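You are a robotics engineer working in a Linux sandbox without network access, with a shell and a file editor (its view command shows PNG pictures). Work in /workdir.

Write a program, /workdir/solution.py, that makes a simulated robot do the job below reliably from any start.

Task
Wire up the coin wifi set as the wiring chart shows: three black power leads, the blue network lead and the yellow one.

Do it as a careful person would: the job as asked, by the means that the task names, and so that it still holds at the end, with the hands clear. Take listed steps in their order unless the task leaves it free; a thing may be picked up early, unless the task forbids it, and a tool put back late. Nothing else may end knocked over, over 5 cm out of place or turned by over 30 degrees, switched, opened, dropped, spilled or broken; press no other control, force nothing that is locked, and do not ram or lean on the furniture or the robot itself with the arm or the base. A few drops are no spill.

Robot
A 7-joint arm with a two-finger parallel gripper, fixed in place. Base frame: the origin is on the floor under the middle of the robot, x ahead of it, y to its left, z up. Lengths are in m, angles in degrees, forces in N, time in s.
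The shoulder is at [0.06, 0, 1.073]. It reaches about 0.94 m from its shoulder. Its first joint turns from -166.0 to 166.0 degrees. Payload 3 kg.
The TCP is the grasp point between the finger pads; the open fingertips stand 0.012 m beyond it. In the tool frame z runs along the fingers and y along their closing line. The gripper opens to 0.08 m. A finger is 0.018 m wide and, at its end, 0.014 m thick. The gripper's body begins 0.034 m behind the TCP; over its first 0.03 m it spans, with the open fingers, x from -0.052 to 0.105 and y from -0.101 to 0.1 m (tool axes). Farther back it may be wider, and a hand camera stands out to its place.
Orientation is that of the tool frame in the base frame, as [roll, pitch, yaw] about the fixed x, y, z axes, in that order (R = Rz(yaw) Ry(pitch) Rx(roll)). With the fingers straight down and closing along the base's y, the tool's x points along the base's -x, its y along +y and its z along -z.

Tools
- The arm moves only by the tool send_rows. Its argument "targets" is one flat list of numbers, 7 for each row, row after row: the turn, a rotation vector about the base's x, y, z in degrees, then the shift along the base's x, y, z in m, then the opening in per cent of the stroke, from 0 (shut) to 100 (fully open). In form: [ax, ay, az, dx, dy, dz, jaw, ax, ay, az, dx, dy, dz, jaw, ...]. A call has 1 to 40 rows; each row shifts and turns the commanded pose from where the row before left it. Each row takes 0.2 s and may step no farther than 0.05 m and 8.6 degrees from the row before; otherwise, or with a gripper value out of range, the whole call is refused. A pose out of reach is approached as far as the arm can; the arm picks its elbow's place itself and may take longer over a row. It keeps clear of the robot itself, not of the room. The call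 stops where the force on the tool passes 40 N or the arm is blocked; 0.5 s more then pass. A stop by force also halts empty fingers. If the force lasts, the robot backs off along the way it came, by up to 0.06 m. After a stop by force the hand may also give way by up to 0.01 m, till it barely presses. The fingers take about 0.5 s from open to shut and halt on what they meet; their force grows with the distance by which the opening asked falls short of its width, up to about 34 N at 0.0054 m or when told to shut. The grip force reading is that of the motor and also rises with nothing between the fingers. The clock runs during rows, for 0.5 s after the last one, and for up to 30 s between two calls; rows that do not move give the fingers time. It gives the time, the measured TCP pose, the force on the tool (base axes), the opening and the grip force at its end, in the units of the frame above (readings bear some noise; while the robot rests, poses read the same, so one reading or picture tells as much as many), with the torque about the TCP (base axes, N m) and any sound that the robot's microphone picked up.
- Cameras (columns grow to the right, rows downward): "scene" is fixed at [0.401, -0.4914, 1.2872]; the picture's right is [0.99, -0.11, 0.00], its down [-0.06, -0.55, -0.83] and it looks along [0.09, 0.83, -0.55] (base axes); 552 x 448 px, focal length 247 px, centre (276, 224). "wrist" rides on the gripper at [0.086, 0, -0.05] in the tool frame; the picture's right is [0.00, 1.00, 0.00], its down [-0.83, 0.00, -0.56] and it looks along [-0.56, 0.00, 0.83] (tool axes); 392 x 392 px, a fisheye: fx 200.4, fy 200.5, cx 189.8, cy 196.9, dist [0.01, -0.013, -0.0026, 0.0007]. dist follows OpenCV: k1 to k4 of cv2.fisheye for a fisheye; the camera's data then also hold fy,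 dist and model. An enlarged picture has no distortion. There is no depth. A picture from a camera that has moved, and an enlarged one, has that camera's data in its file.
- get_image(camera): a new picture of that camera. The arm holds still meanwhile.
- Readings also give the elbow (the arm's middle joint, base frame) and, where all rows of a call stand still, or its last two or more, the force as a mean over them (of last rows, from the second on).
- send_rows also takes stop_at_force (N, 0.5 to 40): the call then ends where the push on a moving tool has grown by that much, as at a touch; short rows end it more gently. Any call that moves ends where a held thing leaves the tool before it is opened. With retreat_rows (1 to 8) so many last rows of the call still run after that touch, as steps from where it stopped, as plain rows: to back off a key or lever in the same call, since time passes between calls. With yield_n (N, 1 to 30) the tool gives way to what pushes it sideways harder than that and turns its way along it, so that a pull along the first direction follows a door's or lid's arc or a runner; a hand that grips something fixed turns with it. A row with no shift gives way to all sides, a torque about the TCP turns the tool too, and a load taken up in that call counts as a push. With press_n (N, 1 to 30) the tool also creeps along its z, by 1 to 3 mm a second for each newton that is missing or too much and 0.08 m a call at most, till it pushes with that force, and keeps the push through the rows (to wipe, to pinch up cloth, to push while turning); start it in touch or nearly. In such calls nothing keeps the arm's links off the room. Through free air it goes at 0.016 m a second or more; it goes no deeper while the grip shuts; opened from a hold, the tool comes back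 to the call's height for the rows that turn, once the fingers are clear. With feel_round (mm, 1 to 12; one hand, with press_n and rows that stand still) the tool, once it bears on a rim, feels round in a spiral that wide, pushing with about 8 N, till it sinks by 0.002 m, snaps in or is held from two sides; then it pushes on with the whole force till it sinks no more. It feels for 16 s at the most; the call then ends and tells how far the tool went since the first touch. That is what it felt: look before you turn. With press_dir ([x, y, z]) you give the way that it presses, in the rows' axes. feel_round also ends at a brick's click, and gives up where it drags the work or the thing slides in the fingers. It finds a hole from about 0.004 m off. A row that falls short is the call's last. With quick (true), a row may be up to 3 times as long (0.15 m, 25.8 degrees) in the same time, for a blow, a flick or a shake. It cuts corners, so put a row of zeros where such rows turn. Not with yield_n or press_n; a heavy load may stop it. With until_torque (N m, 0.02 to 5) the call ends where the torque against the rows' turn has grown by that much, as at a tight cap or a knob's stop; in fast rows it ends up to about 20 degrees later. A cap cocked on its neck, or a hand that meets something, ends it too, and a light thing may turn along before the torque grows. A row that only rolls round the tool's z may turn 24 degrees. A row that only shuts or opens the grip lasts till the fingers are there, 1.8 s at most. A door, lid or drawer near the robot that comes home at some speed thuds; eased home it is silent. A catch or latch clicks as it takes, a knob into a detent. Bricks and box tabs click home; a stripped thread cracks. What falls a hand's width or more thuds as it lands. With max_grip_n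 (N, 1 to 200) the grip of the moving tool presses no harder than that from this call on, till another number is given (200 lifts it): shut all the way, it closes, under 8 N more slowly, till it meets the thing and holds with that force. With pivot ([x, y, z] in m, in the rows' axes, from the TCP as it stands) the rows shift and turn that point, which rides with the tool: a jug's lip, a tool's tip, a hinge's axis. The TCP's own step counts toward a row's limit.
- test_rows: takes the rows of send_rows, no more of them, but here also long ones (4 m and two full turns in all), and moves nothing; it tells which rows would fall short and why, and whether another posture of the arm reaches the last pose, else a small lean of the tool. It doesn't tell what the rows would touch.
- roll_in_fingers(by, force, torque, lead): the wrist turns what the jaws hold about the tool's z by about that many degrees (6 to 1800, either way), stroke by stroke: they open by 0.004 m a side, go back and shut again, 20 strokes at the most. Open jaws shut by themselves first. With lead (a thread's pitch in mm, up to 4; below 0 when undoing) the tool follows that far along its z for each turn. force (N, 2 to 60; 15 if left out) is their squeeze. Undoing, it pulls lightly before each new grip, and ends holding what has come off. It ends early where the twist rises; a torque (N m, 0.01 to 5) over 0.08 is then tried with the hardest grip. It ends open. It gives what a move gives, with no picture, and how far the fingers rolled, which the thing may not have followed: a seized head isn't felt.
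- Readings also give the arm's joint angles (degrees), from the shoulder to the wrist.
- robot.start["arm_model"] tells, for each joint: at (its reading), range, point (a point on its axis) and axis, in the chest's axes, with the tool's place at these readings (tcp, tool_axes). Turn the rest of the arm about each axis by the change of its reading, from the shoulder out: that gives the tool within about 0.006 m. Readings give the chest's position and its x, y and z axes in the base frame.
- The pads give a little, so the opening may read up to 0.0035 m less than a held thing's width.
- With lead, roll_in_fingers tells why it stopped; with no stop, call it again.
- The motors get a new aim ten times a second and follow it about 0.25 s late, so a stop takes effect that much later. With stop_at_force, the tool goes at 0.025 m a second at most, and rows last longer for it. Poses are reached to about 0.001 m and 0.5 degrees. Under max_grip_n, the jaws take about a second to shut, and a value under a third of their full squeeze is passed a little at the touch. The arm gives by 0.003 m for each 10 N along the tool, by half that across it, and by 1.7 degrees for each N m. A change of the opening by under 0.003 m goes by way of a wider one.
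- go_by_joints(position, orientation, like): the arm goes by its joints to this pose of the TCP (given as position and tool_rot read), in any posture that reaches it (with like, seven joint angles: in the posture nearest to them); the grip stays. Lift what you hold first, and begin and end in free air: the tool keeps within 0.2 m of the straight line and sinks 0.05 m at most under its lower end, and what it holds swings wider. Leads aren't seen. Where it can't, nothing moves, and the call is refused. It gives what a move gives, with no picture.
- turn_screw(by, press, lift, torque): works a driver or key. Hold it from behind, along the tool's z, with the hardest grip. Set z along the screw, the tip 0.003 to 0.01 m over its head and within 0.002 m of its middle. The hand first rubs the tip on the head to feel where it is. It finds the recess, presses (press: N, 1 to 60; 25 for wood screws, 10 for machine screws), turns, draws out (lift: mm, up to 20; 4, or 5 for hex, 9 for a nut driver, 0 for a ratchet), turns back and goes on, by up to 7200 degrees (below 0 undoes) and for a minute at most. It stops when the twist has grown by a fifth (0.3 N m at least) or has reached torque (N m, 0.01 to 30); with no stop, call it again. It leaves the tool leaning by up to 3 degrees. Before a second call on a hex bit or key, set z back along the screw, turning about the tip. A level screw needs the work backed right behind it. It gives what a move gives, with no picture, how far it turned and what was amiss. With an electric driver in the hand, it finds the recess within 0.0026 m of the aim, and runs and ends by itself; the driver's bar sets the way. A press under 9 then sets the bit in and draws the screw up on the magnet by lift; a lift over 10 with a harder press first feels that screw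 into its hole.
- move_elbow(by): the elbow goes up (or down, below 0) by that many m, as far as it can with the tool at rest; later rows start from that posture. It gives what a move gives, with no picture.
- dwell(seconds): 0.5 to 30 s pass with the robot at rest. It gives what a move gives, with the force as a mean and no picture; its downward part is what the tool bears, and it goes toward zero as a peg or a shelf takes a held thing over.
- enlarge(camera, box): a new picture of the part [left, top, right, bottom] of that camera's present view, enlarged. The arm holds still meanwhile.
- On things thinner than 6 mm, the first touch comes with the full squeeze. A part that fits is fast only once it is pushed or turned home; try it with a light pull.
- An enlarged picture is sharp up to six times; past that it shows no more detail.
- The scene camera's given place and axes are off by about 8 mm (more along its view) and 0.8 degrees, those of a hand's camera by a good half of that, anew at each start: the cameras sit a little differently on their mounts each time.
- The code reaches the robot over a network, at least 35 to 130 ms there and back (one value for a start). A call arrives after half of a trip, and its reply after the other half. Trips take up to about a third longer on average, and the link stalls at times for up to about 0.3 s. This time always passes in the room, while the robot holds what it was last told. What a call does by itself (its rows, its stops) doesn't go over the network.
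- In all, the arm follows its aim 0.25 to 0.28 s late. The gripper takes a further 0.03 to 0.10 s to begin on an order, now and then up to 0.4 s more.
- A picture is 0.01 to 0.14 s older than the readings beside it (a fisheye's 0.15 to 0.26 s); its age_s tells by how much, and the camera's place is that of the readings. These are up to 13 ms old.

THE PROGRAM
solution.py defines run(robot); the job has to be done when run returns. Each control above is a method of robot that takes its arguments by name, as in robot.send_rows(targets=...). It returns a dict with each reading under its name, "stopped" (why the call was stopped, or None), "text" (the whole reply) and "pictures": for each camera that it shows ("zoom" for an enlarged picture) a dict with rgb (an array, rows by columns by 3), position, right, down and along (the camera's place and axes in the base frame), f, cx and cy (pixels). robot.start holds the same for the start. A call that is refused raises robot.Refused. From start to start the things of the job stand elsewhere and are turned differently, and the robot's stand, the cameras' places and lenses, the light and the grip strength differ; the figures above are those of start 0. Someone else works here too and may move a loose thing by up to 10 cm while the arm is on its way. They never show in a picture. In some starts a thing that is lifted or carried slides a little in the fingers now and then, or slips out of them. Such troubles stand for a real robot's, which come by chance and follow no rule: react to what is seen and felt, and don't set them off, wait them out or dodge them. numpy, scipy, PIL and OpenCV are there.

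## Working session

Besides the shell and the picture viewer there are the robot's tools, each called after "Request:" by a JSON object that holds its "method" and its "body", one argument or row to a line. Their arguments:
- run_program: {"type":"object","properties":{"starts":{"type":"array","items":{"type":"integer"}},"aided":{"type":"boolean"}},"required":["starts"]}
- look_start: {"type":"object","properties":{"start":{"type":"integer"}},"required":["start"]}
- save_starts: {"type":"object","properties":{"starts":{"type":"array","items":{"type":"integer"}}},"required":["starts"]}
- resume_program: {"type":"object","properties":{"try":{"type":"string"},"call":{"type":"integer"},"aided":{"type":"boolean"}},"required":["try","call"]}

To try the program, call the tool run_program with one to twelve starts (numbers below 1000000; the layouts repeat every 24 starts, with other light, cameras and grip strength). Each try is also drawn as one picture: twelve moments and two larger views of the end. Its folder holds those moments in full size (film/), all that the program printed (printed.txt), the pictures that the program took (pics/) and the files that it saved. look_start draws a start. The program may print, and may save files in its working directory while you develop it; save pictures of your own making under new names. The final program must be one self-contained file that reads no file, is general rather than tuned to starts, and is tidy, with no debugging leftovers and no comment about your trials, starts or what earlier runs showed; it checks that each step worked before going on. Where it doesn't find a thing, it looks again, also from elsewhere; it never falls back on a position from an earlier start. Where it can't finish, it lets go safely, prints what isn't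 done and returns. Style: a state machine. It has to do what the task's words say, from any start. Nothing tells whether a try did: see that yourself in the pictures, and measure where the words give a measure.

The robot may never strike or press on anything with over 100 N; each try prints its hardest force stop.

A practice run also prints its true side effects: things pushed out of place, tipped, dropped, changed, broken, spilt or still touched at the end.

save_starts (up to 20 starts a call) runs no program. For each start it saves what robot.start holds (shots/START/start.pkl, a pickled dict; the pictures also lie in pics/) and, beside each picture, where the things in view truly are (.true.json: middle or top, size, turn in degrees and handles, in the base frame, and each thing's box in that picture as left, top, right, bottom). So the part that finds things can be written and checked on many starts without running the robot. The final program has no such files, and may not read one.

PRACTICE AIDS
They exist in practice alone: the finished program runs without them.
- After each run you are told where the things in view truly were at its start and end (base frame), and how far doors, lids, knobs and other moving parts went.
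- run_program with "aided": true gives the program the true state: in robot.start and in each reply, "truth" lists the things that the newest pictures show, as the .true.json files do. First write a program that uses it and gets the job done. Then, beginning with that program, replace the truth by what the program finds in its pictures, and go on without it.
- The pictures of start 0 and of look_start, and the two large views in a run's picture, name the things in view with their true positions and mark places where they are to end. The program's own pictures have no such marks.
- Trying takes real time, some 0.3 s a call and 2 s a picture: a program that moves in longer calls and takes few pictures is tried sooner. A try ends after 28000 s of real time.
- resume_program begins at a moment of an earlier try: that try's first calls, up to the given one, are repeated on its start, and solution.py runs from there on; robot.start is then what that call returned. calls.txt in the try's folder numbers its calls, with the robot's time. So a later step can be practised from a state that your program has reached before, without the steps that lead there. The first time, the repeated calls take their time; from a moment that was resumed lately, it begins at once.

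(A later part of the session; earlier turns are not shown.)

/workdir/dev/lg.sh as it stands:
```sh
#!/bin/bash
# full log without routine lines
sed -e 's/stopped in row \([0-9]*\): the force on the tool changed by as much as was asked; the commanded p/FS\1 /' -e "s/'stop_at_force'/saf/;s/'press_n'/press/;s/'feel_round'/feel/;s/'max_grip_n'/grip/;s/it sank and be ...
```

```bash
cd /workdir; sed -n 301,600p src/h_job.py; cat dev/p_run.py dev/build.sh
```

```text
            steps = [(step, wire) for pair, wire in self.share_out(colour) for step in self.steps(pair, wire)]
            if steps:
                self.step, wire = min(steps, key=lambda option: option[0].cost)
                self.tries[wire], self.idle_looks = self.tries[wire] + 1, 0
                return self.step.state
        self.idle_looks += 1
        return self.scan if colours and self.idle_looks < len(LOOKOUTS) else self.finish

    def share_out(self, colour):
        """Give each lead of a colour the two sockets that it reaches with the least dragging."""
        def misfit(pair, wire):
            inside = {socket for socket, plug in self.plugged.items() if plug in pair}
            ends = [plug for plug in pair if plug in self.loose]
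            if inside or not ends:
                return 10 * len(inside - set(wire))
            near, far = sorted(Leg(ends, socket).pull for socket in wire)
            return 3 * near + far

        pairs = self.pairs(colour)
        return zip(pairs, min(itertools.permutations(CHART[colour]), key=lambda wires: sum(map(misfit, pairs, wires))))

    def steps(self, pair, wire):
        """The ways to bring one lead on: to plug in one of its ends, or else to bring one into the open."""
        if self.tries[wire] >= TRIES:
            return []
        ends = [(plug, mate) for plug, mate in (pair, pair[::-1]) if plug in self.loose or mate and not plug and self.idle_looks]
        unplugs = [self.plan_unplug(plug, mate) for plug, mate in (pair, pair[::-1]) if plug in self.plugged.values()]
        for step in unplugs:
            if step.socket not in wire:
                step.cost, step.socket = -1, None
                return [step]
        if not (ends and self.empty(wire)):
            return []
        grasps = {plug: self.plan_grasp(plug) for plug, _ in ends if plug}
        limit = max(REMEDY_COST, min((grasp.cost for grasp in grasps.values() if grasp), default=np.inf))
        if limit > REMEDY_COST:
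            remedies = [plan(*end) for plan in (self.plan_brush, self.plan_pinch) for end in ends] + unplugs
            remedies = [step for step in remedies if step and step.grasp.cost < limit]
            if remedies:
                step = min(remedies, key=lambda step: step.grasp.cost)
                return [self.plan_hoist(step) if step.socket else step]
        steps = []
        for (plug, mate), socket in itertools.product(ends, self.empty(wire)):
            if grasps.get(plug) and grasps[plug].cost <= limit and (mate or self.idle_looks):
                pitch = self.pitch_at(socket)
                grasp = self.plan_grasp(plug, pitch) if pitch else None
                if not grasp or grasp.cost > limit + 1:
                    grasp = grasps[plug]
                cost = 0.15 * grasp.cost + 0.7 * (grasp.angles[1] < pitch) + self.harm(plug, mate, socket)
                step = Step(cost, self.make_way, plug, mate, grasp, socket)
                stuck = not mate or mate in grasps and mate.p[0] > -0.1 and (
                    not grasps[mate] or grasps[mate].cost > 8 or shut_in(mate, socket))
                steps.append(self.plan_hoist(step) if stuck else step)
        return steps

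    def harm(self, plug, mate, socket):
        """How much plugging this in would cover or drag the plugs that are still loose."""
        leg = Leg([p for p in (plug, mate) if p in self.loose], socket)
        cost = sum(leg.covers(p) * (1.5 if p.colour == plug.colour else 0.4) for p in self.loose if p is not plug)
        cost += sum(0.5 * leg.covers(p, 0.27) for p in self.loose if p.colour == plug.colour and p not in (plug, mate))
        if mate in self.loose:
            cost += 0.5 + 15 * leg.pull + 0.5 * (leg.swing(plug) > leg.swing(mate)) - 5 * (plug.p[0] - mate.p[0])
            cost -= 5 * (leg.fold[0] < TABLE_EDGE - 0.04)       # a lead that hangs over the edge may slide off
        return cost

    def make_way(self):
        """First lay a plug of another lead aside, if the next step would leave that lead with no end to take it by."""
        step = self.step
        for colour in CHART:
            for pair in self.pairs(colour):
                ends = sorted((plug for plug in pair if plug in self.loose), key=lambda plug: plug.p[0])
                if step.plug in pair or not any(shut_in(plug, step.socket) for plug in ends):
                    continue
                grasps = {plug: grasp for plug in ends for grasp in [self.plan_grasp(plug)] if grasp and grasp.cost < 8}
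                if grasps and all(shut_in(plug, step.socket) for plug in grasps):
                    plug = min(grasps, key=lambda plug: grasps[plug].cost)
                    self.step = Step(0, None, plug, self.mate(plug), grasps[plug])
                    self.step.shunned = Leg([step.plug], step.socket).line
                    return self.approach
        return self.approach

    # ------------------------------------------------ bringing a plug into the open

    def brush(self):
        """Come down astride the plug, and wipe whatever lies round it away with the fingertips."""
        arm, step, (way, widen) = self.arm, self.step, self.step.stroke
        self.brushed.append(step.plug)
        self.failures = [old for old in self.failures if old.offset(step.plug) > 0.01]
        if self.come_down(step.grasp):
            arm.press(-UP, 2.5, 4)
            arm.send(np.tile(np.r_[0, 0, 0, way / 12], (12, 1)), widen, press_n=2.5, press_dir=[0, 0, -1])
        self.let_go(arm.opening)
        return self.scan

    def pinch(self):
        """Look at the cable from close by, and pinch it lightly."""
        arm, step = self.arm, self.step
        self.pinches.append(step.grasp.p[:2])
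        sheet, flip = self.close_up(step.grasp), 180 * step.grasp.backwards
        xy, yaw = fit_cable(sheet, step.plug.colour, step.grasp.p[:2], step.grasp.angles[0] - flip)
        grasp = pinch_at(sheet, relief(sheet, None, []), self.room(), arm, step.plug.colour, xy, yaw)
        if not grasp:
            return self.choose
        step.grasp = grasp
        if self.come_down(grasp):
            arm.grip(0.002)
            if 0.0024 < arm.gap < 0.005:
                return self.shift
        self.let_go(0.016)
        return self.scan

    def shift(self):
        """Draw the plug out backwards and up, and lay it on a free place."""
        arm, step, line = self.arm, self.step, self.step.line
        k = np.linalg.norm(line - arm.p[:2], axis=1).argmin()
        ahead, pivot, yaw = k * STRIDE - PLUG_LENGTH / 2, line[:k + 60][-1], arm.angles[0] - 180 * step.grasp.backwards
        laid = self.plan_landing(step, step.plug, pivot, ahead + np.linalg.norm(line[k] - pivot))
        height, angles = 0.04 + 0.9 * min(ahead, 0.3), (laid.yaw + 180 * step.grasp.backwards, 0, 0)
        end = laid.p - ahead * heading(laid.yaw) + 0.011 * UP
        top = np.r_[(laid.p - min(ahead, 0.05) * heading(laid.yaw))[:2], height]
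        back = arm.p - 0.035 * heading(yaw) + 0.035 * UP
        back[0] = min(back[0], max(arm.p[0], -0.11))
        done = (arm.move(back, step=0.005, stop_at_force=5) and self.travel(top, angles, height, step=0.01, stop_at_force=5)
                and self.room().free([(arm.p, arm.angles), (end, arm.angles)], arm.opening)
                and arm.move(end, step=0.01, stop_at_force=4))
        if not done:
            arm.move(np.r_[arm.p[:2], max(0.02, self.room().lowest(arm.p, arm.angles, 0.02))], step=0.01, stop_at_force=4)
        self.pairing.moved(step.plug, laid if done else None)
        self.let_go(0.016)
        return self.scan

    # ------------------------------------------------ moving a plug by its body

    def approach(self):
        """Look at the plug again from close by, and plan its grasp from that."""
        step, plug = self.step, self.step.plug
        sheet = self.close_up(step.grasp)
        seen = fit_plug(sheet, plug, 0.011, 12)
        if seen.score < 0.3 or seen.offset(plug) > 0.013:
            self.failures.append(plug)
            return self.scan
        others = [Plug(p.colour, p.p + seen.p - plug.p, p.yaw) for p in self.plugs() if p is not plug]
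        grasp = plan_grasp(sheet, relief(sheet, seen, [seen, *others]), self.room(), self.arm, seen, step.grasp.angles[1])
        if not grasp or grasp.cost > max(step.grasp.cost + 3, REMEDY_COST):
            self.failures.append(plug)
            return self.choose
        plug.p, plug.yaw, step.grasp = seen.p, seen.yaw, grasp
        return self.take

    def take(self):
        arm, step, plug = self.arm, self.step, self.step.plug
        self.pairing.moved(plug, plug)
        if not (self.come_down(step.grasp) and self.shut_on_plug()):
            self.failures.append(plug)
        else:
            if step.askew and arm.gap < 0.0126:
                arm.grip(0.02)
                arm.move(np.r_[arm.p[:2], TIPPING_Z], step=0.003)
                arm.grip(0)
            self.held = np.array([(plug.p - arm.p) @ heading(plug.yaw), 0, (plug.p[2] - arm.p[2]) / heading(arm.angles[2])[0]])
            arm.move(np.r_[arm.p[:2], 0.035], step=0.006)
            if lies_across(self.sheet, relief(self.sheet, plug, self.plugs()), plug, -0.09, -0.012):
                self.shed()
            if not self.holding():
                self.failures.append(plug)
            elif step.askew:
                return self.lay_down
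            elif step.grasp.backwards or not step.socket or step.grasp.angles[1] < self.pitch_at(step.socket):
                return self.lay_down
            else:
                return self.hoist if step.landing else self.carry
        self.let_go(step.grasp.opening)
        return self.scan

    def unplug(self):
        """Draw a plug out of its socket, since that is the wrong one or since its mate can't be reached."""
        arm, step, self.held = self.arm, self.step, SEATED_GRIP
        socket = self.plan_unplug(step.plug, step.mate).socket
        self.unplugged.append(socket)
        if not (self.come_down(step.grasp) and self.shut_on_plug()):
            self.let_go(step.grasp.opening)
            return self.scan
        del self.plugged[socket]
        arm.move(np.r_[-0.05, arm.p[1:]], step=0.002)
        arm.heard = arm.heard.replace("pop", "", 1)
        return self.hoist if step.landing else self.lay_down

    def hoist(self):
        """Lift the plug until its whole lead hangs free, and trail that out so that the mate lies flat on a free place."""
        arm, step, length = self.arm, self.step, CABLE_LENGTH[self.step.plug.colour]
        landing, height = step.landing or self.plan_hoist(step).landing, length + 0.06
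        foot, end = np.array([-0.17, np.clip(arm.p[1], -0.2, 0.3), 0.14]), landing.p - 0.8 * length * heading(landing.yaw)
        end = np.array([min(end[0], -0.12), end[1], 0.55 * height])
        yaw = wrap(landing.yaw + 180)
        if not (self.carry_to(foot, yaw) and arm.move(np.r_[foot[:2], height], stop_at_force=5) and self.holding()):
            arm.move(foot, step=0.02)
            return self.lay_down
        arm.move(np.r_[(landing.p + 0.06 * heading(yaw))[:2], height], step=0.012)
        arm.rest(3.0)
        arm.move(end, step=0.012)
        self.pairing.moved(step.mate, landing)
        step.fold = (landing.p + end)[:2] / 2
        return self.carry if self.holding() else self.lay_down

    def carry(self):
        arm, (before, angles) = self.arm, self.pose_at(self.step.socket, self.held + 0.02 * AHEAD)
        if self.carry_to(np.r_[-0.075, before[1], CARRY_Z], 0):
            if arm.move(before, angles, step=0.008) and arm.settle(before, angles) and self.holding():
                return self.insert
        return self.lay_down

    def insert(self):
        """Push the plug in, feeling for the hole if need be, until it snaps home."""
        arm, snaps = self.arm, self.arm.heard.count("snap")
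        arm.move(arm.p + 0.027 * AHEAD, step=0.0015, stop_at_force=16)
        for spiral in (4, 7):
            if arm.heard.count("snap") == snaps and self.holding():
                arm.press(AHEAD, 18, 10, feel_round=spiral)
        return self.try_hold if arm.heard.count("snap") > snaps else self.withdraw

    def try_hold(self):
        """A plug that is home stands a light pull."""
        arm, step, x = self.arm, self.step, self.arm.p[0]
        arm.press(-AHEAD, 3, 5)
        if arm.p[0] < x - 0.005 or not self.holding():
            return self.withdraw
        arm.move(arm.p + 0.008 * AHEAD, step=0.001, stop_at_force=14)
        self.plugged[step.socket] = seated(step.plug.colour, step.socket)
        self.pairing.moved(step.plug, self.plugged[step.socket])
        self.let_go(2 * HALF_WIDTH[step.plug.kind] + 0.008)
        return self.check_socket if self.doubtful else self.scan

    def withdraw(self):
        self.arm.move(np.r_[-0.05, self.arm.p[1:]], step=0.005)
        return self.lay_down

    def lay_down(self):
        """Put the plug on a free place, from where it can be taken afresh."""
        arm, step, plug, flip = self.arm, self.step, self.step.plug, 180 * self.step.grasp.backwards
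        if self.holding():
            plug.p = np.r_[arm.p[:2], PLUG_Z]
            laid = self.plan_landing(step, plug, step.fold, np.linalg.norm(plug.p[:2] - step.fold))
            self.carry_to(laid.p + 0.03 * UP, laid.yaw + flip)
        if self.holding() and step.askew:
            return self.tip_over
        if self.holding():
            arm.move(np.r_[arm.p[:2], PLUG_Z + 0.001 - self.held[2]], step=0.002, stop_at_force=3)
        self.pairing.moved(plug, Plug(plug.colour, np.r_[arm.p[:2], PLUG_Z], arm.angles[0] + flip) if self.holding() else None)
        self.let_go(0.024)
        return self.scan

    def tip_over(self):
        """Stand the plug on an edge with the hand rolled, and push it over onto its broad side."""
        arm, self.tipping = self.arm, -self.tipping
        side = min((self.tipping, -self.tipping), key=lambda side: self.room().lowest(arm.p, (arm.angles[0], 0, -25 * side), 0.02) > 0.03)
        angles = (arm.angles[0], 0, -25 * side)
        arm.move(arm.p, angles, spin=4)
        arm.move(np.r_[arm.p[:2], TIPPING_Z], angles, step=0.0012, stop_at_force=2.5)
        arm.grip(arm.gap + 0.005)
        arm.move(arm.p + 0.025 * heading(angles[0] + 90 * side) + 0.001 * UP, step=0.002, stop_at_force=5)
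        self.let_go(arm.opening)
        return self.scan

    def check_socket(self):
        """Feel for a plug that may have been pulled out, and push it home if it is there."""
        arm, plug, self.held = self.arm, self.plugged[self.doubtful.pop()], SEATED_GRIP
        step = self.step = self.plan_unplug(plug, self.mate(plug))
        self.felt.add(step.socket)
        del self.plugged[step.socket]
        reached = self.come_down(step.grasp)
        if reached and self.shut_on_plug():
            arm.move(arm.p + 0.01 * AHEAD, step=0.001, stop_at_force=14)
            return self.try_hold
        if not reached or self.holding():
            self.plugged[step.socket] = plug
        else:
            self.pairing.moved(plug, None)
        self.let_go(step.grasp.opening)
        return self.check_socket if self.doubtful else self.scan

    def finish(self):
        for colour, wires in CHART.items():
            for a, b in filter(self.empty, wires):
                print(f"Not done: the {colour} lead from {a} to {b}.")


def run(robot):
    state = Job(robot).find_devices
    while state:
        state = state()


import pickle, time, traceback
import ctypes
_c = ctypes.CDLL('libc.so.6'); _c.mallopt(-3, 32 << 20); _c.mallopt(-1, 1 << 30); cv2.setNumThreads(1)
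LOG = open('log.txt', 'w')
np.set_printoptions(precision=1, suppress=True, linewidth=170)
def log(*a): print(*a, file=LOG, flush=True)
def mm(p): return np.round(np.asarray(p) * 1000, 1)
def pl(p): return p and f"{p.colour[:3]}({p.p[0]*1000:.0f},{p.p[1]*1000:.0f},{p.yaw:.0f}|{p.score:.2f})"
LAID = []; _pl = plan_landing
def plan_landing(*a): LAID.append(_pl(*a)); return LAID[-1]
class Spy:
    def __init__(self, robot):
        self.r, self.n, self.pics, self.start, self.Refused, self.truth, self.job = robot, 0, 0, robot.start, robot.Refused, robot.start.get('truth'), None
    def __getattr__(self, name):
        def call(**k):
            before = self.job and np.array(self.job.arm.reply['position']); out = getattr(self.r, name)(**k); self.n += 1
            if name in ('get_image', 'enlarge'):
                self.pics += 1
                if name == 'get_image': self.truth = out.get('truth')
            elif self.job and name == 'send_rows' and not out.get('stopped') and 'press_n' not in k and np.linalg.norm(before + np.reshape(k['targets'], (-1, 7))[:, 3:6].sum(0) - out['position']) > .008:
                log('      ', self.n, 'short', mm(self.job.arm.frame.local(out['position'])), out['tool_rot'], out['joint angles'], out['text'][:200].replace('\n', ' '))
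            elif self.job and (out.get('stopped') or out.get('heard') or len(k) > 1):
                f = self.job.arm.frame
                log('      ', self.n, name[:4], {a: b for a, b in k.items() if a not in ('targets', 'press_dir')}, mm(f.local(out['position'])), 'F', np.array(out['contact_force']) @ f.R, out['finger_gap'], str(out.get('stopped') or '')[:90], out.get('heard', ''))
            return out
        return call
_shed = Job.shed
def shed(job): _shed(job); log('      SHED', mm(job.arm.p), job.arm.angles)
Job.shed = shed
def run(robot):
    spy = Spy(robot); job = spy.job = Job(spy); arm = job.arm; state = job.find_devices; rec = []; t0 = time.time()
    if 'resume' in globals(): state = resume(job) or state
    while state:
        name = state.__name__
        try: state = state()
        except Exception: log(traceback.format_exc()); print('CRASH', name); break
        f = arm.frame; T = [t for t in spy.truth or [] if 'plug' in t['name']]
        note = ''
        if name == 'survey': note = f'{f.o.tolist()} {f.yaw} {arm.mount.tolist()}'
        if name == 'sort_out':
            note = ' '.join(map(pl, job.loose)) + f' | in {list(job.plugged)} margin {np.sort(job.pairing.cost)[1]:.1f}'
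            if T:
                def near(p): return min(range(len(T)), key=lambda i: np.linalg.norm(f.local(T[i]['centre']) - p.p))
                bad = [pl(p) for p in job.loose if np.linalg.norm(f.local(T[near(p)]['centre']) - p.p) > .008]
                if bad: note += f' FALSE {bad}'
                if len(T) == 10 and any(p.colour == 'black' for p in job.loose):
                    if any(a and b and near(a) ^ 1 != near(b) for a, b in job.pairing.pairs()): note += ' MISPAIRED'
                side = [mm(f.local(t['centre'])[:2]).tolist() for t in T if 'net' in t['name'] and t['tilt'] > 86 and t['foot_top_z'][1] - t['foot_top_z'][0] > .0145 and t['centre'][2] < .75]
                if side: note += f' SIDE {side}'
                odd = [(mm(f.local(t['centre'])).tolist(), t['tilt']) for t in T if not -.002 < f.local(t['centre'])[2] < .009 and f.local(t['centre'])[0] < -.016]
                if odd: note += f' RAISED {odd}'
            if len(job.loose) + len(job.plugged) < 10: note += ' MISSING'
            rec.append(dict(pics=spy.pics, call=spy.n, truth=spy.truth, o=f.o, yaw=f.yaw, mount=arm.mount, plugged={s: p.colour for s, p in job.plugged.items()}))
            pickle.dump(rec, open('rec.pkl', 'wb'))
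        if name in ('make_way', 'approach'):
            g = job.step.grasp; note = f'{pl(job.step.plug)} -> {job.step.socket} cost {g.cost:.1f} {"BACK" * g.backwards} {f'PITCH {g.angles[1]:.0f} ' * int(g.angles[1] > 0)}roll {g.angles[2]:.0f} z {g.p[2]*1000:.1f}'
        if name == 'pinch': g = job.step.grasp; note = f'{pl(job.step.plug)} s {np.linalg.norm(job.step.line - g.p[:2], axis=1).argmin() * 3 - 48} at {mm(g.p[:2])} gap {arm.gap}'
        if name == 'brush': note = f'{pl(job.step.plug)} way {mm(job.step.stroke[0])} {job.step.stroke[1]}'
        if name in ('tip_over', 'stretch'): note = f'at {mm(arm.p)} {arm.angles}'
        if name == 'hoist': note = f'landing {pl(job.step.landing)}'
        if name in ('shift', 'lay_down'): note = f'to {pl(LAID[-1]) if LAID else None} at {mm(arm.p[:2])}'
        if name == 'scan' and job.doubtful: note = str(job.doubtful)
        if name == 'take': note = f'gap {arm.gap} held {None if job.held is None else mm(job.held)}'
        if name == 'carry' and state == job.insert and T:
            w = arm.look(); arm.zoom(w, arm.p + box_edges(-.032, .032, -.01, .01, 0.006, .012) @ arm.R.T)
            T = [t for t in spy.truth if 'plug' in t['name']]
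            t = min(T, key=lambda t: np.linalg.norm(f.local(t['centre']) - arm.p)); note = f"true held {mm(f.local(t['centre']) - arm.p)} tilt {t['tilt']} pic {spy.pics} j {arm.reply['joint angles']}"
        if name == 'sort_out' and len(rec) > 8 and len(rec[-9]['plugged']) >= len(job.plugged): print('STUCK'); state = None
        if (name, state and state.__name__) not in (('choose', 'make_way'), ('scan', 'sort_out'), ('choose', 'pinch'), ('choose', 'brush')): log(spy.n, f"{arm.reply['clock']:.0f}s/{time.time()-t0:.0f}", name, '>', state and state.__name__, note)
    print('plugged', len(job.plugged), 'tries', list(job.tries.values()))
#!/bin/bash
cd /workdir; cat src/*.py "$@" > solution.py; python3 -m py_compile solution.py
```

```bash
cd /workdir; for d in runs/028*; do echo $d; grep -E 'FETCHED|CURL' $d/log.txt | awk '{ if ($1=="FETCHED") printf "%s:%s ", substr($2,1,1), $3; else printf "[%s] ", $0 } END {print ""}'; done; cat dev/p_x13.py | sed -n 1,60p; cat dev/ed.py dev/sl.sh
```

```text
runs/028_start25
y:0.0142 y:0.0167 y:0.0114 y:0.0115 y:0.0113 b:0.0145 b:0.0168 b:0.0115 b:0.0168 b:0.0143 
runs/028_start28
y:0.0143 y:0.0177 y:0.0116 y:0.0115 y:0.0115 b:0.0143 
runs/028_start30
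y:0.0141 y:0.0145 y:0.0176 y:0.0113 y:0.0116 b:0.0141 b:0.0178 b:0.0146 b:0.0181 b:0.0172 
runs/028_start32
y:0.0145 y:0.0113 y:0.011 y:0.0113 y:0.0116 b:0.0143 b:0.0115 
runs/028_start38
y:0.0141 b:0.0142 b:0.0178 b:0.0165 b:0.0112 b:0.0172 
runs/028_start40
y:0.0142 y:0.0142 b:0.0142 b:0.0179 b:0.0113 b:0.0114 b:0.0113 
runs/028_start44
y:0.0145 y:0.0166 y:0.0118 y:0.0117 y:0.0117 b:0.0146 b:0.0117 b:0.0177 
runs/028_start47
y:0.0113 y:0.0146 y:0.0113 y:0.0113 y:0.0174 b:0.0143 b:0.0178 b:0.0115 b:0.0141 b:0.0111 

def truth_of(job, colour, p, tag, zoom=True):
    arm = job.arm; w = arm.look(); f = arm.frame
    T = [t for t in arm.robot.truth if 'plug' in t['name'] and colour in t['name']]
    if zoom: arm.zoom(w, np.array(p) + block(-.04, .04, .04, 0))
    if not T: log('TRUTH', tag, 'none'); return None
    t = min(T, key=lambda t: np.linalg.norm(f.local(t['centre']) - p))
    log('TRUTH', tag, 'pic', arm.robot.pics, mm(f.local(t['centre'])), 'tilt', t['tilt'], 'ext', round(1000 * (t['foot_top_z'][1] - t['foot_top_z'][0])))
    return f.local(t['centre'])
def fetch(job, colour, near):
    arm = job.arm; job.scan(); job.sort_out()
    for plug in sorted((p for p in job.loose if p.colour == colour), key=lambda p: np.linalg.norm(p.p - near))[:1 if near[2] < .05 else 2]:
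        g = job.plan_grasp(plug)
        if not g: continue
        job.step = Step(0, None, plug, job.mate(plug), g)
        if job.approach() != job.take: continue
        if job.come_down(job.step.grasp) and job.shut_on_plug():
            log('FETCHED', colour, arm.gap)
            arm.move(np.r_[arm.p[:2], 0.035], step=0.006)
            return plug
        job.let_go(0.024)

def curl(job, plug, variant):
    arm, step, L = job.arm, job.step, CABLE_LENGTH[plug.colour]
    anchor = step.mate.rear()[:2] - [0.01, 0]
    laid = job.plan_landing(step, plug, anchor, 0.72 * L)
    yaw, u = laid.yaw, heading(laid.yaw)
    height, pitch = dict(a=(0.7, -55), b=(0.95, -10), c=(0.95, -50), d=(0.35, -60))[variant]
    top = np.r_[anchor, height * L] + (0.12 if height > 0.9 else 0.3) * L * u
    top[0] = min(top[0], -0.13)
    if height > 0.9: top[2] = 0.025 + np.sqrt((L - 0.03) ** 2 - np.sum((top[:2] - anchor) ** 2))
    ok = job.travel(np.r_[top[:2], 0.14], (yaw, 0, 0), step=0.02)
    a = np.array([arm.angles[0], pitch, 0])
    ok = ok and arm.move(top - 0.05 * UP, a, step=0.02) and arm.move(top, a, step=0.005, stop_at_force=2.5)
    if height > 0.9:
        z = arm.p[2]; arm.press(UP, 2, 40); log('TAUT', mm(top), mm([z, arm.p[2]]), arm.force)
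    arm.rest(1.0); log('TOP', ok, mm(arm.p), arm.angles, arm.reply['joint angles'])
    arm.zoom(arm.look(), arm.p + box_edges(-.05, .05, -.03, .03, 0.006, .04) @ arm.R.T)
    a = np.array([a[0], -45, 15])
    arm.move(np.r_[laid.p[:2], 0.05], a, step=0.015)
    arm.move(np.r_[laid.p[:2], 0.031], a, step=0.002, stop_at_force=2)
    truth_of(job, plug.colour, laid.p, 'down')
    job.let_go(0.03)
    return truth_of(job, plug.colour, laid.p, 'left')
def resume(job):
    arm = job.arm; state = job.find_devices
    while state != job.choose: state = state()
    variant = 'abcd'[int(arm.reply['clock'] * 10 + abs(arm.reply['contact_force'][0]) * 10) % 4]
    log('SURVEYED', variant)
    out = arm.robot.r.test_rows(targets=[0, 8, 0, 0, 0, 0, 50] * 20); log('TEST', out)
    for colour in ('yellow', 'blue'):
        for w in job.tries: job.tries[w] = 0 if w in CHART[colour] else TRIES
        state = job.scan
        while state and state != job.finish and not any(p.colour == colour for p in job.plugged.values()): state = state()
        near = np.array([-0.3, 0.1, 0.1])
        for k in range(5):
            plug = fetch(job, colour, near)
            if not plug or job.step.mate not in job.plugged.values(): break
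            curl(job, plug, variant)
    job.scan(); job.sort_out()
def sub(path, *pairs):
    s=open(path).read()
    for a,b in pairs:
        assert s.count(a)==1, (s.count(a), a)
        s=s.replace(a,b)
    open(path,'w').write(s)
def between(path, a, b, new):
    s=open(path).read(); i=s.index(a); j=s.index(b,i+1) if b else len(s)
    open(path,'w').write(s[:i]+new+s[j:])
#!/bin/bash
# short log: states only, plus unusual calls
for d in /workdir/runs/$1*; do echo "== $(basename $d)"; /workdir/dev/lg.sh $(basename $d) | python3 -c "
import sys,re
for l in sys.stdin:
    l=l.rstrip()
    if l.startswith('   '):
        if re.search(r'SHED|feel|pop|thud|limit|blocked|left|short|crack',l): print('   ',l.strip()[:170])
        continue
    if re.search(r'find_devices > survey|survey > scan|take > carry|finish',l): continue
    m=re.match(r'(\d+) (\S+) sort_out > choose (.*?) ?margin (\S+)(.*)',l)
    if m:
        if m[5].strip() or float(m[4])<8 and 'bla' in m[3]: print(m[1],'scan','margin',m[4],m[5])
        continue
    m=re.match(r'(\d+) \S+ carry > insert true held (\[.*?\]) tilt (\d+)',l)
    if m:
        h=[float(x) for x in m[2][1:-1].split()]
        if abs(int(m[3])-90)>5 or abs(h[1])>1 or not -1.5<h[0]<4.5: print(m[1],'held',h,m[3])
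        continue
    if 'carry > insert' in l: continue
    print(re.sub(r' \d+s/\d+','',l).replace('approach > take ','').replace(' roll 0 z 13.2','')[:200])
"; tail -1 $d/log.txt | cut -c1-30; done
```

```bash
cd /workdir; cat dev/t41.py dev/t18.py dev/t43.py dev/t44.py dev/lib.py; python3 dev/t44.py 021 022 024 025 026 2>&1 | tail -30
```

```text
exec(open('/workdir/dev/lib.py').read())
import re
d=sorted(glob.glob(f'/workdir/runs/{sys.argv[1]}*'))[-1]
files=[f for f in sorted(glob.glob(d+'/pics/*.png'),key=lambda f:int(os.path.basename(f).split('_')[0])) if not os.path.basename(f).startswith('000')]
s=int(d.split('start')[1]); ref=[x for x in sorted(glob.glob(f'/workdir/runs/0*_start{s}')) if os.path.exists(x+'/rec.pkl')][-1]
r=Run(os.path.basename(ref)); r.files=files
kinds=''.join('z' if 'zoom' in f else 'w' for f in files)
ends=[m.end() for m in re.finditer('wz{10}',kinds)]
gaps=[(int(m[1])) for m in re.finditer(r'TRUTH left pic (\d+)',open(d+'/log.txt').read())]
ext=[(int(m[1])) for m in re.finditer(r'TRUTH left pic .* ext (\d+)',open(d+'/log.txt').read())]
ims=[]
for n in ends[int(sys.argv[2]):int(sys.argv[3])]:
    r.rec=[dict(pics=n)]; im=r.photo(0,.001)[:,int(sys.argv[4]):int(sys.argv[5])].copy()
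    e=[x for g,x in zip(gaps,ext) if n-12<=g<n]
    cv2.putText(im,f'{n} {e}',(5,20),0,.6,(255,0,0),2); ims.append(im)
save(tile(ims,int(sys.argv[6])))
exec(open('/workdir/dev/lib.py').read())
r=Run(sys.argv[1]); ims=[]; a=sys.argv[2:]
calls=[x['call'] for x in r.rec]
if not a: a=calls
elif '-' in a[0]: lo,hi=map(int,a[0].split('-')); a=[c for c in calls if lo<=c<=hi]
for c in a:
    i=calls.index(int(c)); im=r.photo(i,.001 if len(a)<7 else .0015).copy(); cv2.putText(im,str(c),(5,20),0,.6,(255,0,0),2); ims.append(im)
save(tile(ims,1 if len(ims)<3 else 2 if len(ims)<7 else 3))
exec(open('/workdir/dev/lib.py').read())
ims=[]
for a in sys.argv[3:]:
    s,ks=a.split(':'); d=glob.glob(f'/workdir/runs/{sys.argv[1]}_start{s}')[0]
    files=[f for f in sorted(glob.glob(d+'/pics/*.png'),key=lambda f:int(os.path.basename(f).split('_')[0])) if not os.path.basename(f).startswith('000')]
    for k in map(int,ks.split(',')):
        im=cv2.resize(np.array(Image.open(files[k-1]).convert('RGB')),(300,300)); cv2.putText(im,f'{s}:{k}',(5,20),0,.6,(255,0,0),2); ims.append(im)
save(tile(ims,int(sys.argv[2])))
exec(open('/workdir/dev/lib.py').read())
import re
ims=[]
for name in sys.argv[1:]:
    r=Run(name); log=open(r.dir+'/log.txt').read()
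    calls=[x['call'] for x in r.rec]
    S=[(int(m[1]),eval(m[2])[0]) for m in re.finditer(r'^(\d+) \S+ sort_out.* SIDE (\[\[.*?\]\])',log,re.M)]
    keep=[]
    for c,p in S:
        if not keep or np.linalg.norm(np.subtract(p,keep[-1][1]))>15: keep.append((c,p))
    for c,p in keep[:2]+keep[3:][-1:]:
        im=r.photo(calls.index(c),.001); u=int(620-p[1]); v=int(20-p[0]); im=im.copy(); cv2.circle(im,(u,v),32,(255,0,0),1)
        u0=int(np.clip(u-250,0,470)); im=im[:,u0:u0+500].copy(); cv2.putText(im,f'{name[:3]}_{name[-2:]} {c}',(5,20),0,.6,(255,0,0),2); ims.append(im)
save(tile(ims,4))
import glob, json, os, pickle, sys, time
from PIL import Image
for _f in sorted(glob.glob('/workdir/src/*.py')):
    exec(compile(open(_f).read(), _f, 'exec'))
def loadpic(path):
    path=path.replace('.png','')
    d=json.load(open(path+'.json')); d['rgb']=np.array(Image.open(path+'.png').convert('RGB')); return d
def load(path,mount=None): return View(loadpic(path),mount)
def save(im,path='/workdir/v/a.png'): Image.fromarray(np.asarray(im).astype(np.uint8)).save(path)
def tile(ims,cols):
    h=max(i.shape[0] for i in ims); w=max(i.shape[1] for i in ims)
    rows=(len(ims)+cols-1)//cols; W=np.zeros((h*rows,w*cols,3),np.uint8)
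    for k,i in enumerate(ims):
        if i.ndim==2: i=np.dstack([i]*3)
        W[h*(k//cols):h*(k//cols)+i.shape[0],w*(k%cols):w*(k%cols)+i.shape[1]]=i
    return W
np.set_printoptions(precision=4,suppress=True,linewidth=170)
class Run:
    def __init__(s,name):
        s.dir=sorted(glob.glob(f'/workdir/runs/{name}*'))[-1]; s.rec=pickle.load(open(s.dir+'/rec.pkl','rb'))
        s.files=[f for f in sorted(glob.glob(s.dir+'/pics/*.png'),key=lambda f:int(os.path.basename(f).split('_')[0])) if not os.path.basename(f).startswith('000')]
        r=s.rec[0]; s.row=Frame(r['o'],r['yaw']); s.mount=r['mount']
    def view(s,k): return load(s.files[k-1],s.mount)
    def sheet(s,i):
        n=s.rec[i]['pics']; return Sheet([s.view(k) for k in range(n-9,n+1)],s.row,(-.31,-.42),(0.005,.68),.0006)
    def plugged(s,i): return {k:seated(c,k) for k,c in s.rec[i]['plugged'].items()}
    def loose(s,i,sh):
        L=[]
        for c,n in dict(black=6,blue=2,yellow=2).items():
            t=[p for p in s.plugged(i).values() if p.colour==c]
            if len(t)<n: L+=find_plugs(sh,c,n-len(t),t)
        return L
    def photo(s,i,res=.001):
        n=s.rec[i]['pics']; V=[s.view(k) for k in range(n-9,n+1)]
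        y,x=np.meshgrid(.62-np.arange(int(.97/res))*res,.02-np.arange(round(.35/res))*res)
        G=s.row.world(np.stack([x,y,0*x+.002],-1)); best=np.full(x.shape,-1e9); im=np.zeros(x.shape+(3,),np.uint8)
        for v in V:
            uv=v.pixel(G); d=np.minimum(uv.min(-1),(392-uv).min(-1)); k=d>best; best[k]=d[k]; im[k]=v.sample(G)[k]
        return im
def pl(p): return p and f"{p.colour[:3]}({p.p[0]*1000:.0f},{p.p[1]*1000:.0f},{p.yaw:.0f}|{p.score:.2f})"
def show(sh):
    im=np.full(sh.shape+(3,),255.)
    for lay,c in ((sh.metal,(255,0,255)),(sh.ink['black'],(0,0,0)),(sh.ink['blue'],(0,80,255)),(sh.ink['yellow'],(230,180,0))):
        im=im*(1-lay[...,None])+lay[...,None]*c
    im[sh.seen==0]=(200,255,200)
    return np.ascontiguousarray(im.astype(np.uint8))
def draw(sh,P,im):
    for p in P:
        for part in p.parts():
            k=(sh.flat(part)-sh.lo)/sh.res
            cv2.polylines(im,[cv2.convexHull(np.round(k[:,::-1]*8).astype(np.int32))],True,(255,0,0),1,cv2.LINE_AA,3)
    return im
import ctypes
_c = ctypes.CDLL('libc.so.6'); _c.mallopt(-3, 32 << 20); _c.mallopt(-1, 1 << 30); cv2.setNumThreads(1)
Traceback (most recent call last):
  File "/workdir/dev/t44.py", line 5, in <module>
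    r=Run(name); log=open(r.dir+'/log.txt').read()
  File "<string>", line 20, in __init__
FileNotFoundError: [Errno 2] No such file or directory: '/workdir/runs/024_start32/rec.pkl'
```

```bash
cd /workdir; for d in runs/0{17,18,19,20,21,22,25,26}*; do [ -f $d/rec.pkl ] && echo "$(basename $d) $(tail -1 $d/printed.txt 2>/dev/null | cut -c1-0) $(grep -h '^plugged' $d/printed.txt) side=$(grep -c SIDE $d/log.txt) pinch=$(grep -c ' pinch >' $d/log.txt) brush=$(grep -c ' brush >' $d/log.txt) hoist=$(grep -c ' hoist >' $d/log.txt) unplug=$(grep -c ' unplug >' $d/log.txt) lay=$(grep -c ' lay_down >' $d/log.txt)"; done
```

```text
017_start27  plugged 10 tries [2, 2, 2, 13, 2] side=0 pinch=5 brush=0 hoist=0 unplug=0 lay=2
017_start34  plugged 6 tries [3, 2, 2, 8, 0] side=0 pinch=2 brush=0 hoist=1 unplug=0 lay=1
018_start25  plugged 1 tries [1, 7, 1, 0, 0] side=0 pinch=1 brush=0 hoist=0 unplug=0 lay=6
018_start26  plugged 10 tries [2, 4, 2, 2, 2] side=0 pinch=1 brush=0 hoist=0 unplug=0 lay=0
018_start28  plugged 10 tries [2, 2, 3, 2, 4] side=0 pinch=1 brush=0 hoist=1 unplug=0 lay=1
018_start29  plugged 10 tries [2, 2, 3, 2, 2] side=0 pinch=0 brush=0 hoist=1 unplug=0 lay=1
019_start25  plugged 10 tries [2, 3, 5, 6, 2] side=0 pinch=5 brush=0 hoist=2 unplug=0 lay=1
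019_start30  plugged 10 tries [2, 2, 3, 4, 2] side=0 pinch=2 brush=0 hoist=1 unplug=0 lay=1
019_start31  plugged 4 tries [2, 5, 5, 0, 0] side=0 pinch=4 brush=0 hoist=1 unplug=2 lay=2
019_start32  plugged 5 tries [4, 6, 8, 0, 0] side=0 pinch=6 brush=0 hoist=4 unplug=3 lay=1
019_start33  plugged 10 tries [2, 3, 2, 4, 2] side=0 pinch=1 brush=0 hoist=3 unplug=1 lay=1
019_start41  plugged 5 tries [2, 2, 6, 0, 0] side=11 pinch=5 brush=0 hoist=1 unplug=0 lay=0
020_start31  plugged 1 tries [1, 0, 1, 0, 0] side=0 pinch=0 brush=0 hoist=0 unplug=0 lay=0
020_start32  plugged 0 tries [2, 1, 0, 0, 0] side=0 pinch=2 brush=0 hoist=0 unplug=0 lay=0
021_start25  plugged 2 tries [1, 0, 2, 0, 0] side=0 pinch=1 brush=0 hoist=1 unplug=0 lay=0
021_start31  plugged 1 tries [0, 0, 1, 0, 0] side=0 pinch=0 brush=0 hoist=1 unplug=0 lay=0
021_start32  plugged 1 tries [1, 1, 0, 0, 0] side=0 pinch=1 brush=0 hoist=1 unplug=0 lay=0
021_start41  plugged 2 tries [1, 0, 2, 0, 0] side=0 pinch=1 brush=0 hoist=1 unplug=0 lay=0
022_start31  plugged 10 tries [2, 2, 2, 4, 5] side=1 pinch=1 brush=0 hoist=3 unplug=1 lay=1
022_start32  plugged 9 tries [4, 3, 4, 2, 13] side=0 pinch=4 brush=0 hoist=7 unplug=6 lay=3
022_start35  plugged 6 tries [2, 2, 2, 9, 0] side=6 pinch=4 brush=0 hoist=4 unplug=0 lay=4
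022_start36  plugged 10 tries [2, 2, 5, 3, 3] side=6 pinch=2 brush=0 hoist=2 unplug=1 lay=2
022_start37  plugged 7 tries [6, 2, 4, 10, 0] side=1 pinch=9 brush=0 hoist=3 unplug=2 lay=0
022_start41  plugged 10 tries [3, 2, 4, 2, 2] side=1 pinch=2 brush=0 hoist=2 unplug=0 lay=1
025_start25  plugged 4 tries [20, 20, 20, 3, 2] side=0 pinch=0 brush=0 hoist=0 unplug=0 lay=1
025_start26  plugged 2 tries [20, 20, 20, 2, 8] side=9 pinch=0 brush=0 hoist=1 unplug=0 lay=6
025_start28  plugged 1 tries [20, 20, 20, 8, 0] side=6 pinch=0 brush=0 hoist=1 unplug=1 lay=5
025_start30  plugged 4 tries [20, 20, 20, 2, 2] side=0 pinch=0 brush=0 hoist=1 unplug=0 lay=0
025_start32  plugged 2 tries [20, 20, 20, 2, 10] side=11 pinch=0 brush=2 hoist=0 unplug=0 lay=5
025_start37  plugged 4 tries [20, 20, 20, 2, 3] side=0 pinch=0 brush=0 hoist=1 unplug=1 lay=0
026_start32  plugged 10 tries [4, 2, 2, 2, 2] side=1 pinch=2 brush=0 hoist=0 unplug=0 lay=0
026_start34  plugged 5 tries [2, 6, 3, 0, 0] side=0 pinch=4 brush=0 hoist=1 unplug=1 lay=1
026_start35  plugged 7 tries [2, 2, 2, 12, 0] side=7 pinch=0 brush=8 hoist=1 unplug=1 lay=2
026_start37  plugged 5 tries [6, 0, 2, 2, 5] side=9 pinch=4 brush=0 hoist=3 unplug=1 lay=5
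026_start38  plugged 10 tries [2, 2, 2, 3, 2] side=0 pinch=0 brush=0 hoist=1 unplug=0 lay=1
026_start39  plugged 10 tries [4, 2, 2, 7, 4] side=1 pinch=2 brush=3 hoist=2 unplug=1 lay=1
026_start40  plugged 10 tries [2, 3, 2, 3, 2] side=0 pinch=1 brush=0 hoist=1 unplug=0 lay=1
026_start42  plugged 7 tries [2, 2, 2, 12, 0] side=8 pinch=0 brush=4 hoist=1 unplug=1 lay=5
026_start43  plugged 10 tries [2, 2, 3, 2, 3] side=0 pinch=0 brush=0 hoist=1 unplug=0 lay=2
026_start44  plugged 10 tries [2, 2, 2, 2, 2] side=0 pinch=0 brush=0 hoist=1 unplug=0 lay=0
026_start45  plugged 10 tries [2, 4, 2, 4, 3] side=0 pinch=1 brush=3 hoist=1 unplug=0 lay=0
026_start47  plugged 10 tries [2, 2, 4, 3, 3] side=0 pinch=2 brush=1 hoist=0 unplug=0 lay=0cut: invalid decreasing range
Try 'cut --help' for more information.
cut: invalid decreasing range
Try 'cut --help' for more information.
cut: invalid decreasing range
Try 'cut --help' for more information.
cut: invalid decreasing range
Try 'cut --help' for more information.
cut: invalid decreasing range
Try 'cut --help' for more information.
cut: invalid decreasing range
Try 'cut --help' for more information.
cut: invalid decreasing range
Try 'cut --help' for more information.
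cut: invalid decreasing range
Try 'cut --help' for more information.
cut: invalid decreasing range
Try 'cut --help' for more information.
cut: invalid decreasing range
Try 'cut --help' for more information.
cut: invalid decreasing range
Try 'cut --help' for more information.
cut: invalid decreasing range
Try 'cut --help' for more information.
cut: invalid decreasing range
Try 'cut --help' for more information.
cut: invalid decreasing range
Try 'cut --help' for more information.
cut: invalid decreasing range
Try 'cut --help' for more information.
cut: invalid decreasing range
Try 'cut --help' for more information.
cut: invalid decreasing range
Try 'cut --help' for more information.
cut: invalid decreasing range
Try 'cut --help' for more information.
cut: invalid decreasing range
Try 'cut --help' for more information.
cut: invalid decreasing range
Try 'cut --help' for more information.
cut: invalid decreasing range
Try 'cut --help' for more information.
cut: invalid decreasing range
Try 'cut --help' for more information.
cut: invalid decreasing range
Try 'cut --help' for more information.
cut: invalid decreasing range
Try 'cut --help' for more information.
cut: invalid decreasing range
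Try 'cut --help' for more information.
cut: invalid decreasing range
Try 'cut --help' for more information.
cut: invalid decreasing range
Try 'cut --help' for more information.
cut: invalid decreasing range
Try 'cut --help' for more information.
cut: invalid decreasing range
Try 'cut --help' for more information.
cut: invalid decreasing range
Try 'cut --help' for more information.
cut: invalid decreasing range
Try 'cut --help' for more information.
cut: invalid decreasing range
Try 'cut --help' for more information.
cut: invalid decreasing range
Try 'cut --help' for more information.
cut: invalid decreasing range
Try 'cut --help' for more information.
cut: invalid decreasing range
Try 'cut --help' for more information.
cut: invalid decreasing range
Try 'cut --help' for more information.
cut: invalid decreasing range
Try 'cut --help' for more information.
cut: invalid decreasing range
Try 'cut --help' for more information.
cut: invalid decreasing range
Try 'cut --help' for more information.
cut: invalid decreasing range
Try 'cut --help' for more information.
cut: invalid decreasing range
Try 'cut --help' for more information.
cut: invalid decreasing range
Try 'cut --help' for more information.
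```

```bash
cd /workdir; cat dev/t40.py; python3 dev/t40.py 2>&1 | tail -3
```

```text
exec(open('/workdir/dev/lib.py').read())
best={}
for d in sorted(glob.glob('/workdir/runs/0[12]*')):
    if os.path.exists(d+'/rec.pkl') and int(os.path.basename(d)[:3])>=18: best[int(d.split('start')[1])%24]=os.path.basename(d)
print(sorted(best.items()))
for half in (0,1):
    ims=[]
    for k in range(12*half,12*half+12):
        if k not in best: continue
        r=Run(best[k]); im=r.photo(0,.0015).copy(); cv2.putText(im,f'{k}',(5,20),0,.6,(255,0,0),2); ims.append(im)
    save(tile(ims,3),f'/workdir/v/l{half}.png')
[(1, '025_start25'), (2, '025_start26'), (4, '025_start28'), (5, '018_start29'), (6, '025_start30'), (7, '022_start31'), (8, '026_start32'), (9, '019_start33'), (10, '026_start34'), (11, '026_start35'), (12, '022_start36'), (13, '026_start37'), (14, '026_start38'), (15, '026_start39'), (16, '026_start40'), (17, '022_start41'), (18, '026_start42'), (19, '026_start43'), (20, '026_start44'), (21, '026_start45'), (23, '026_start47')]
```

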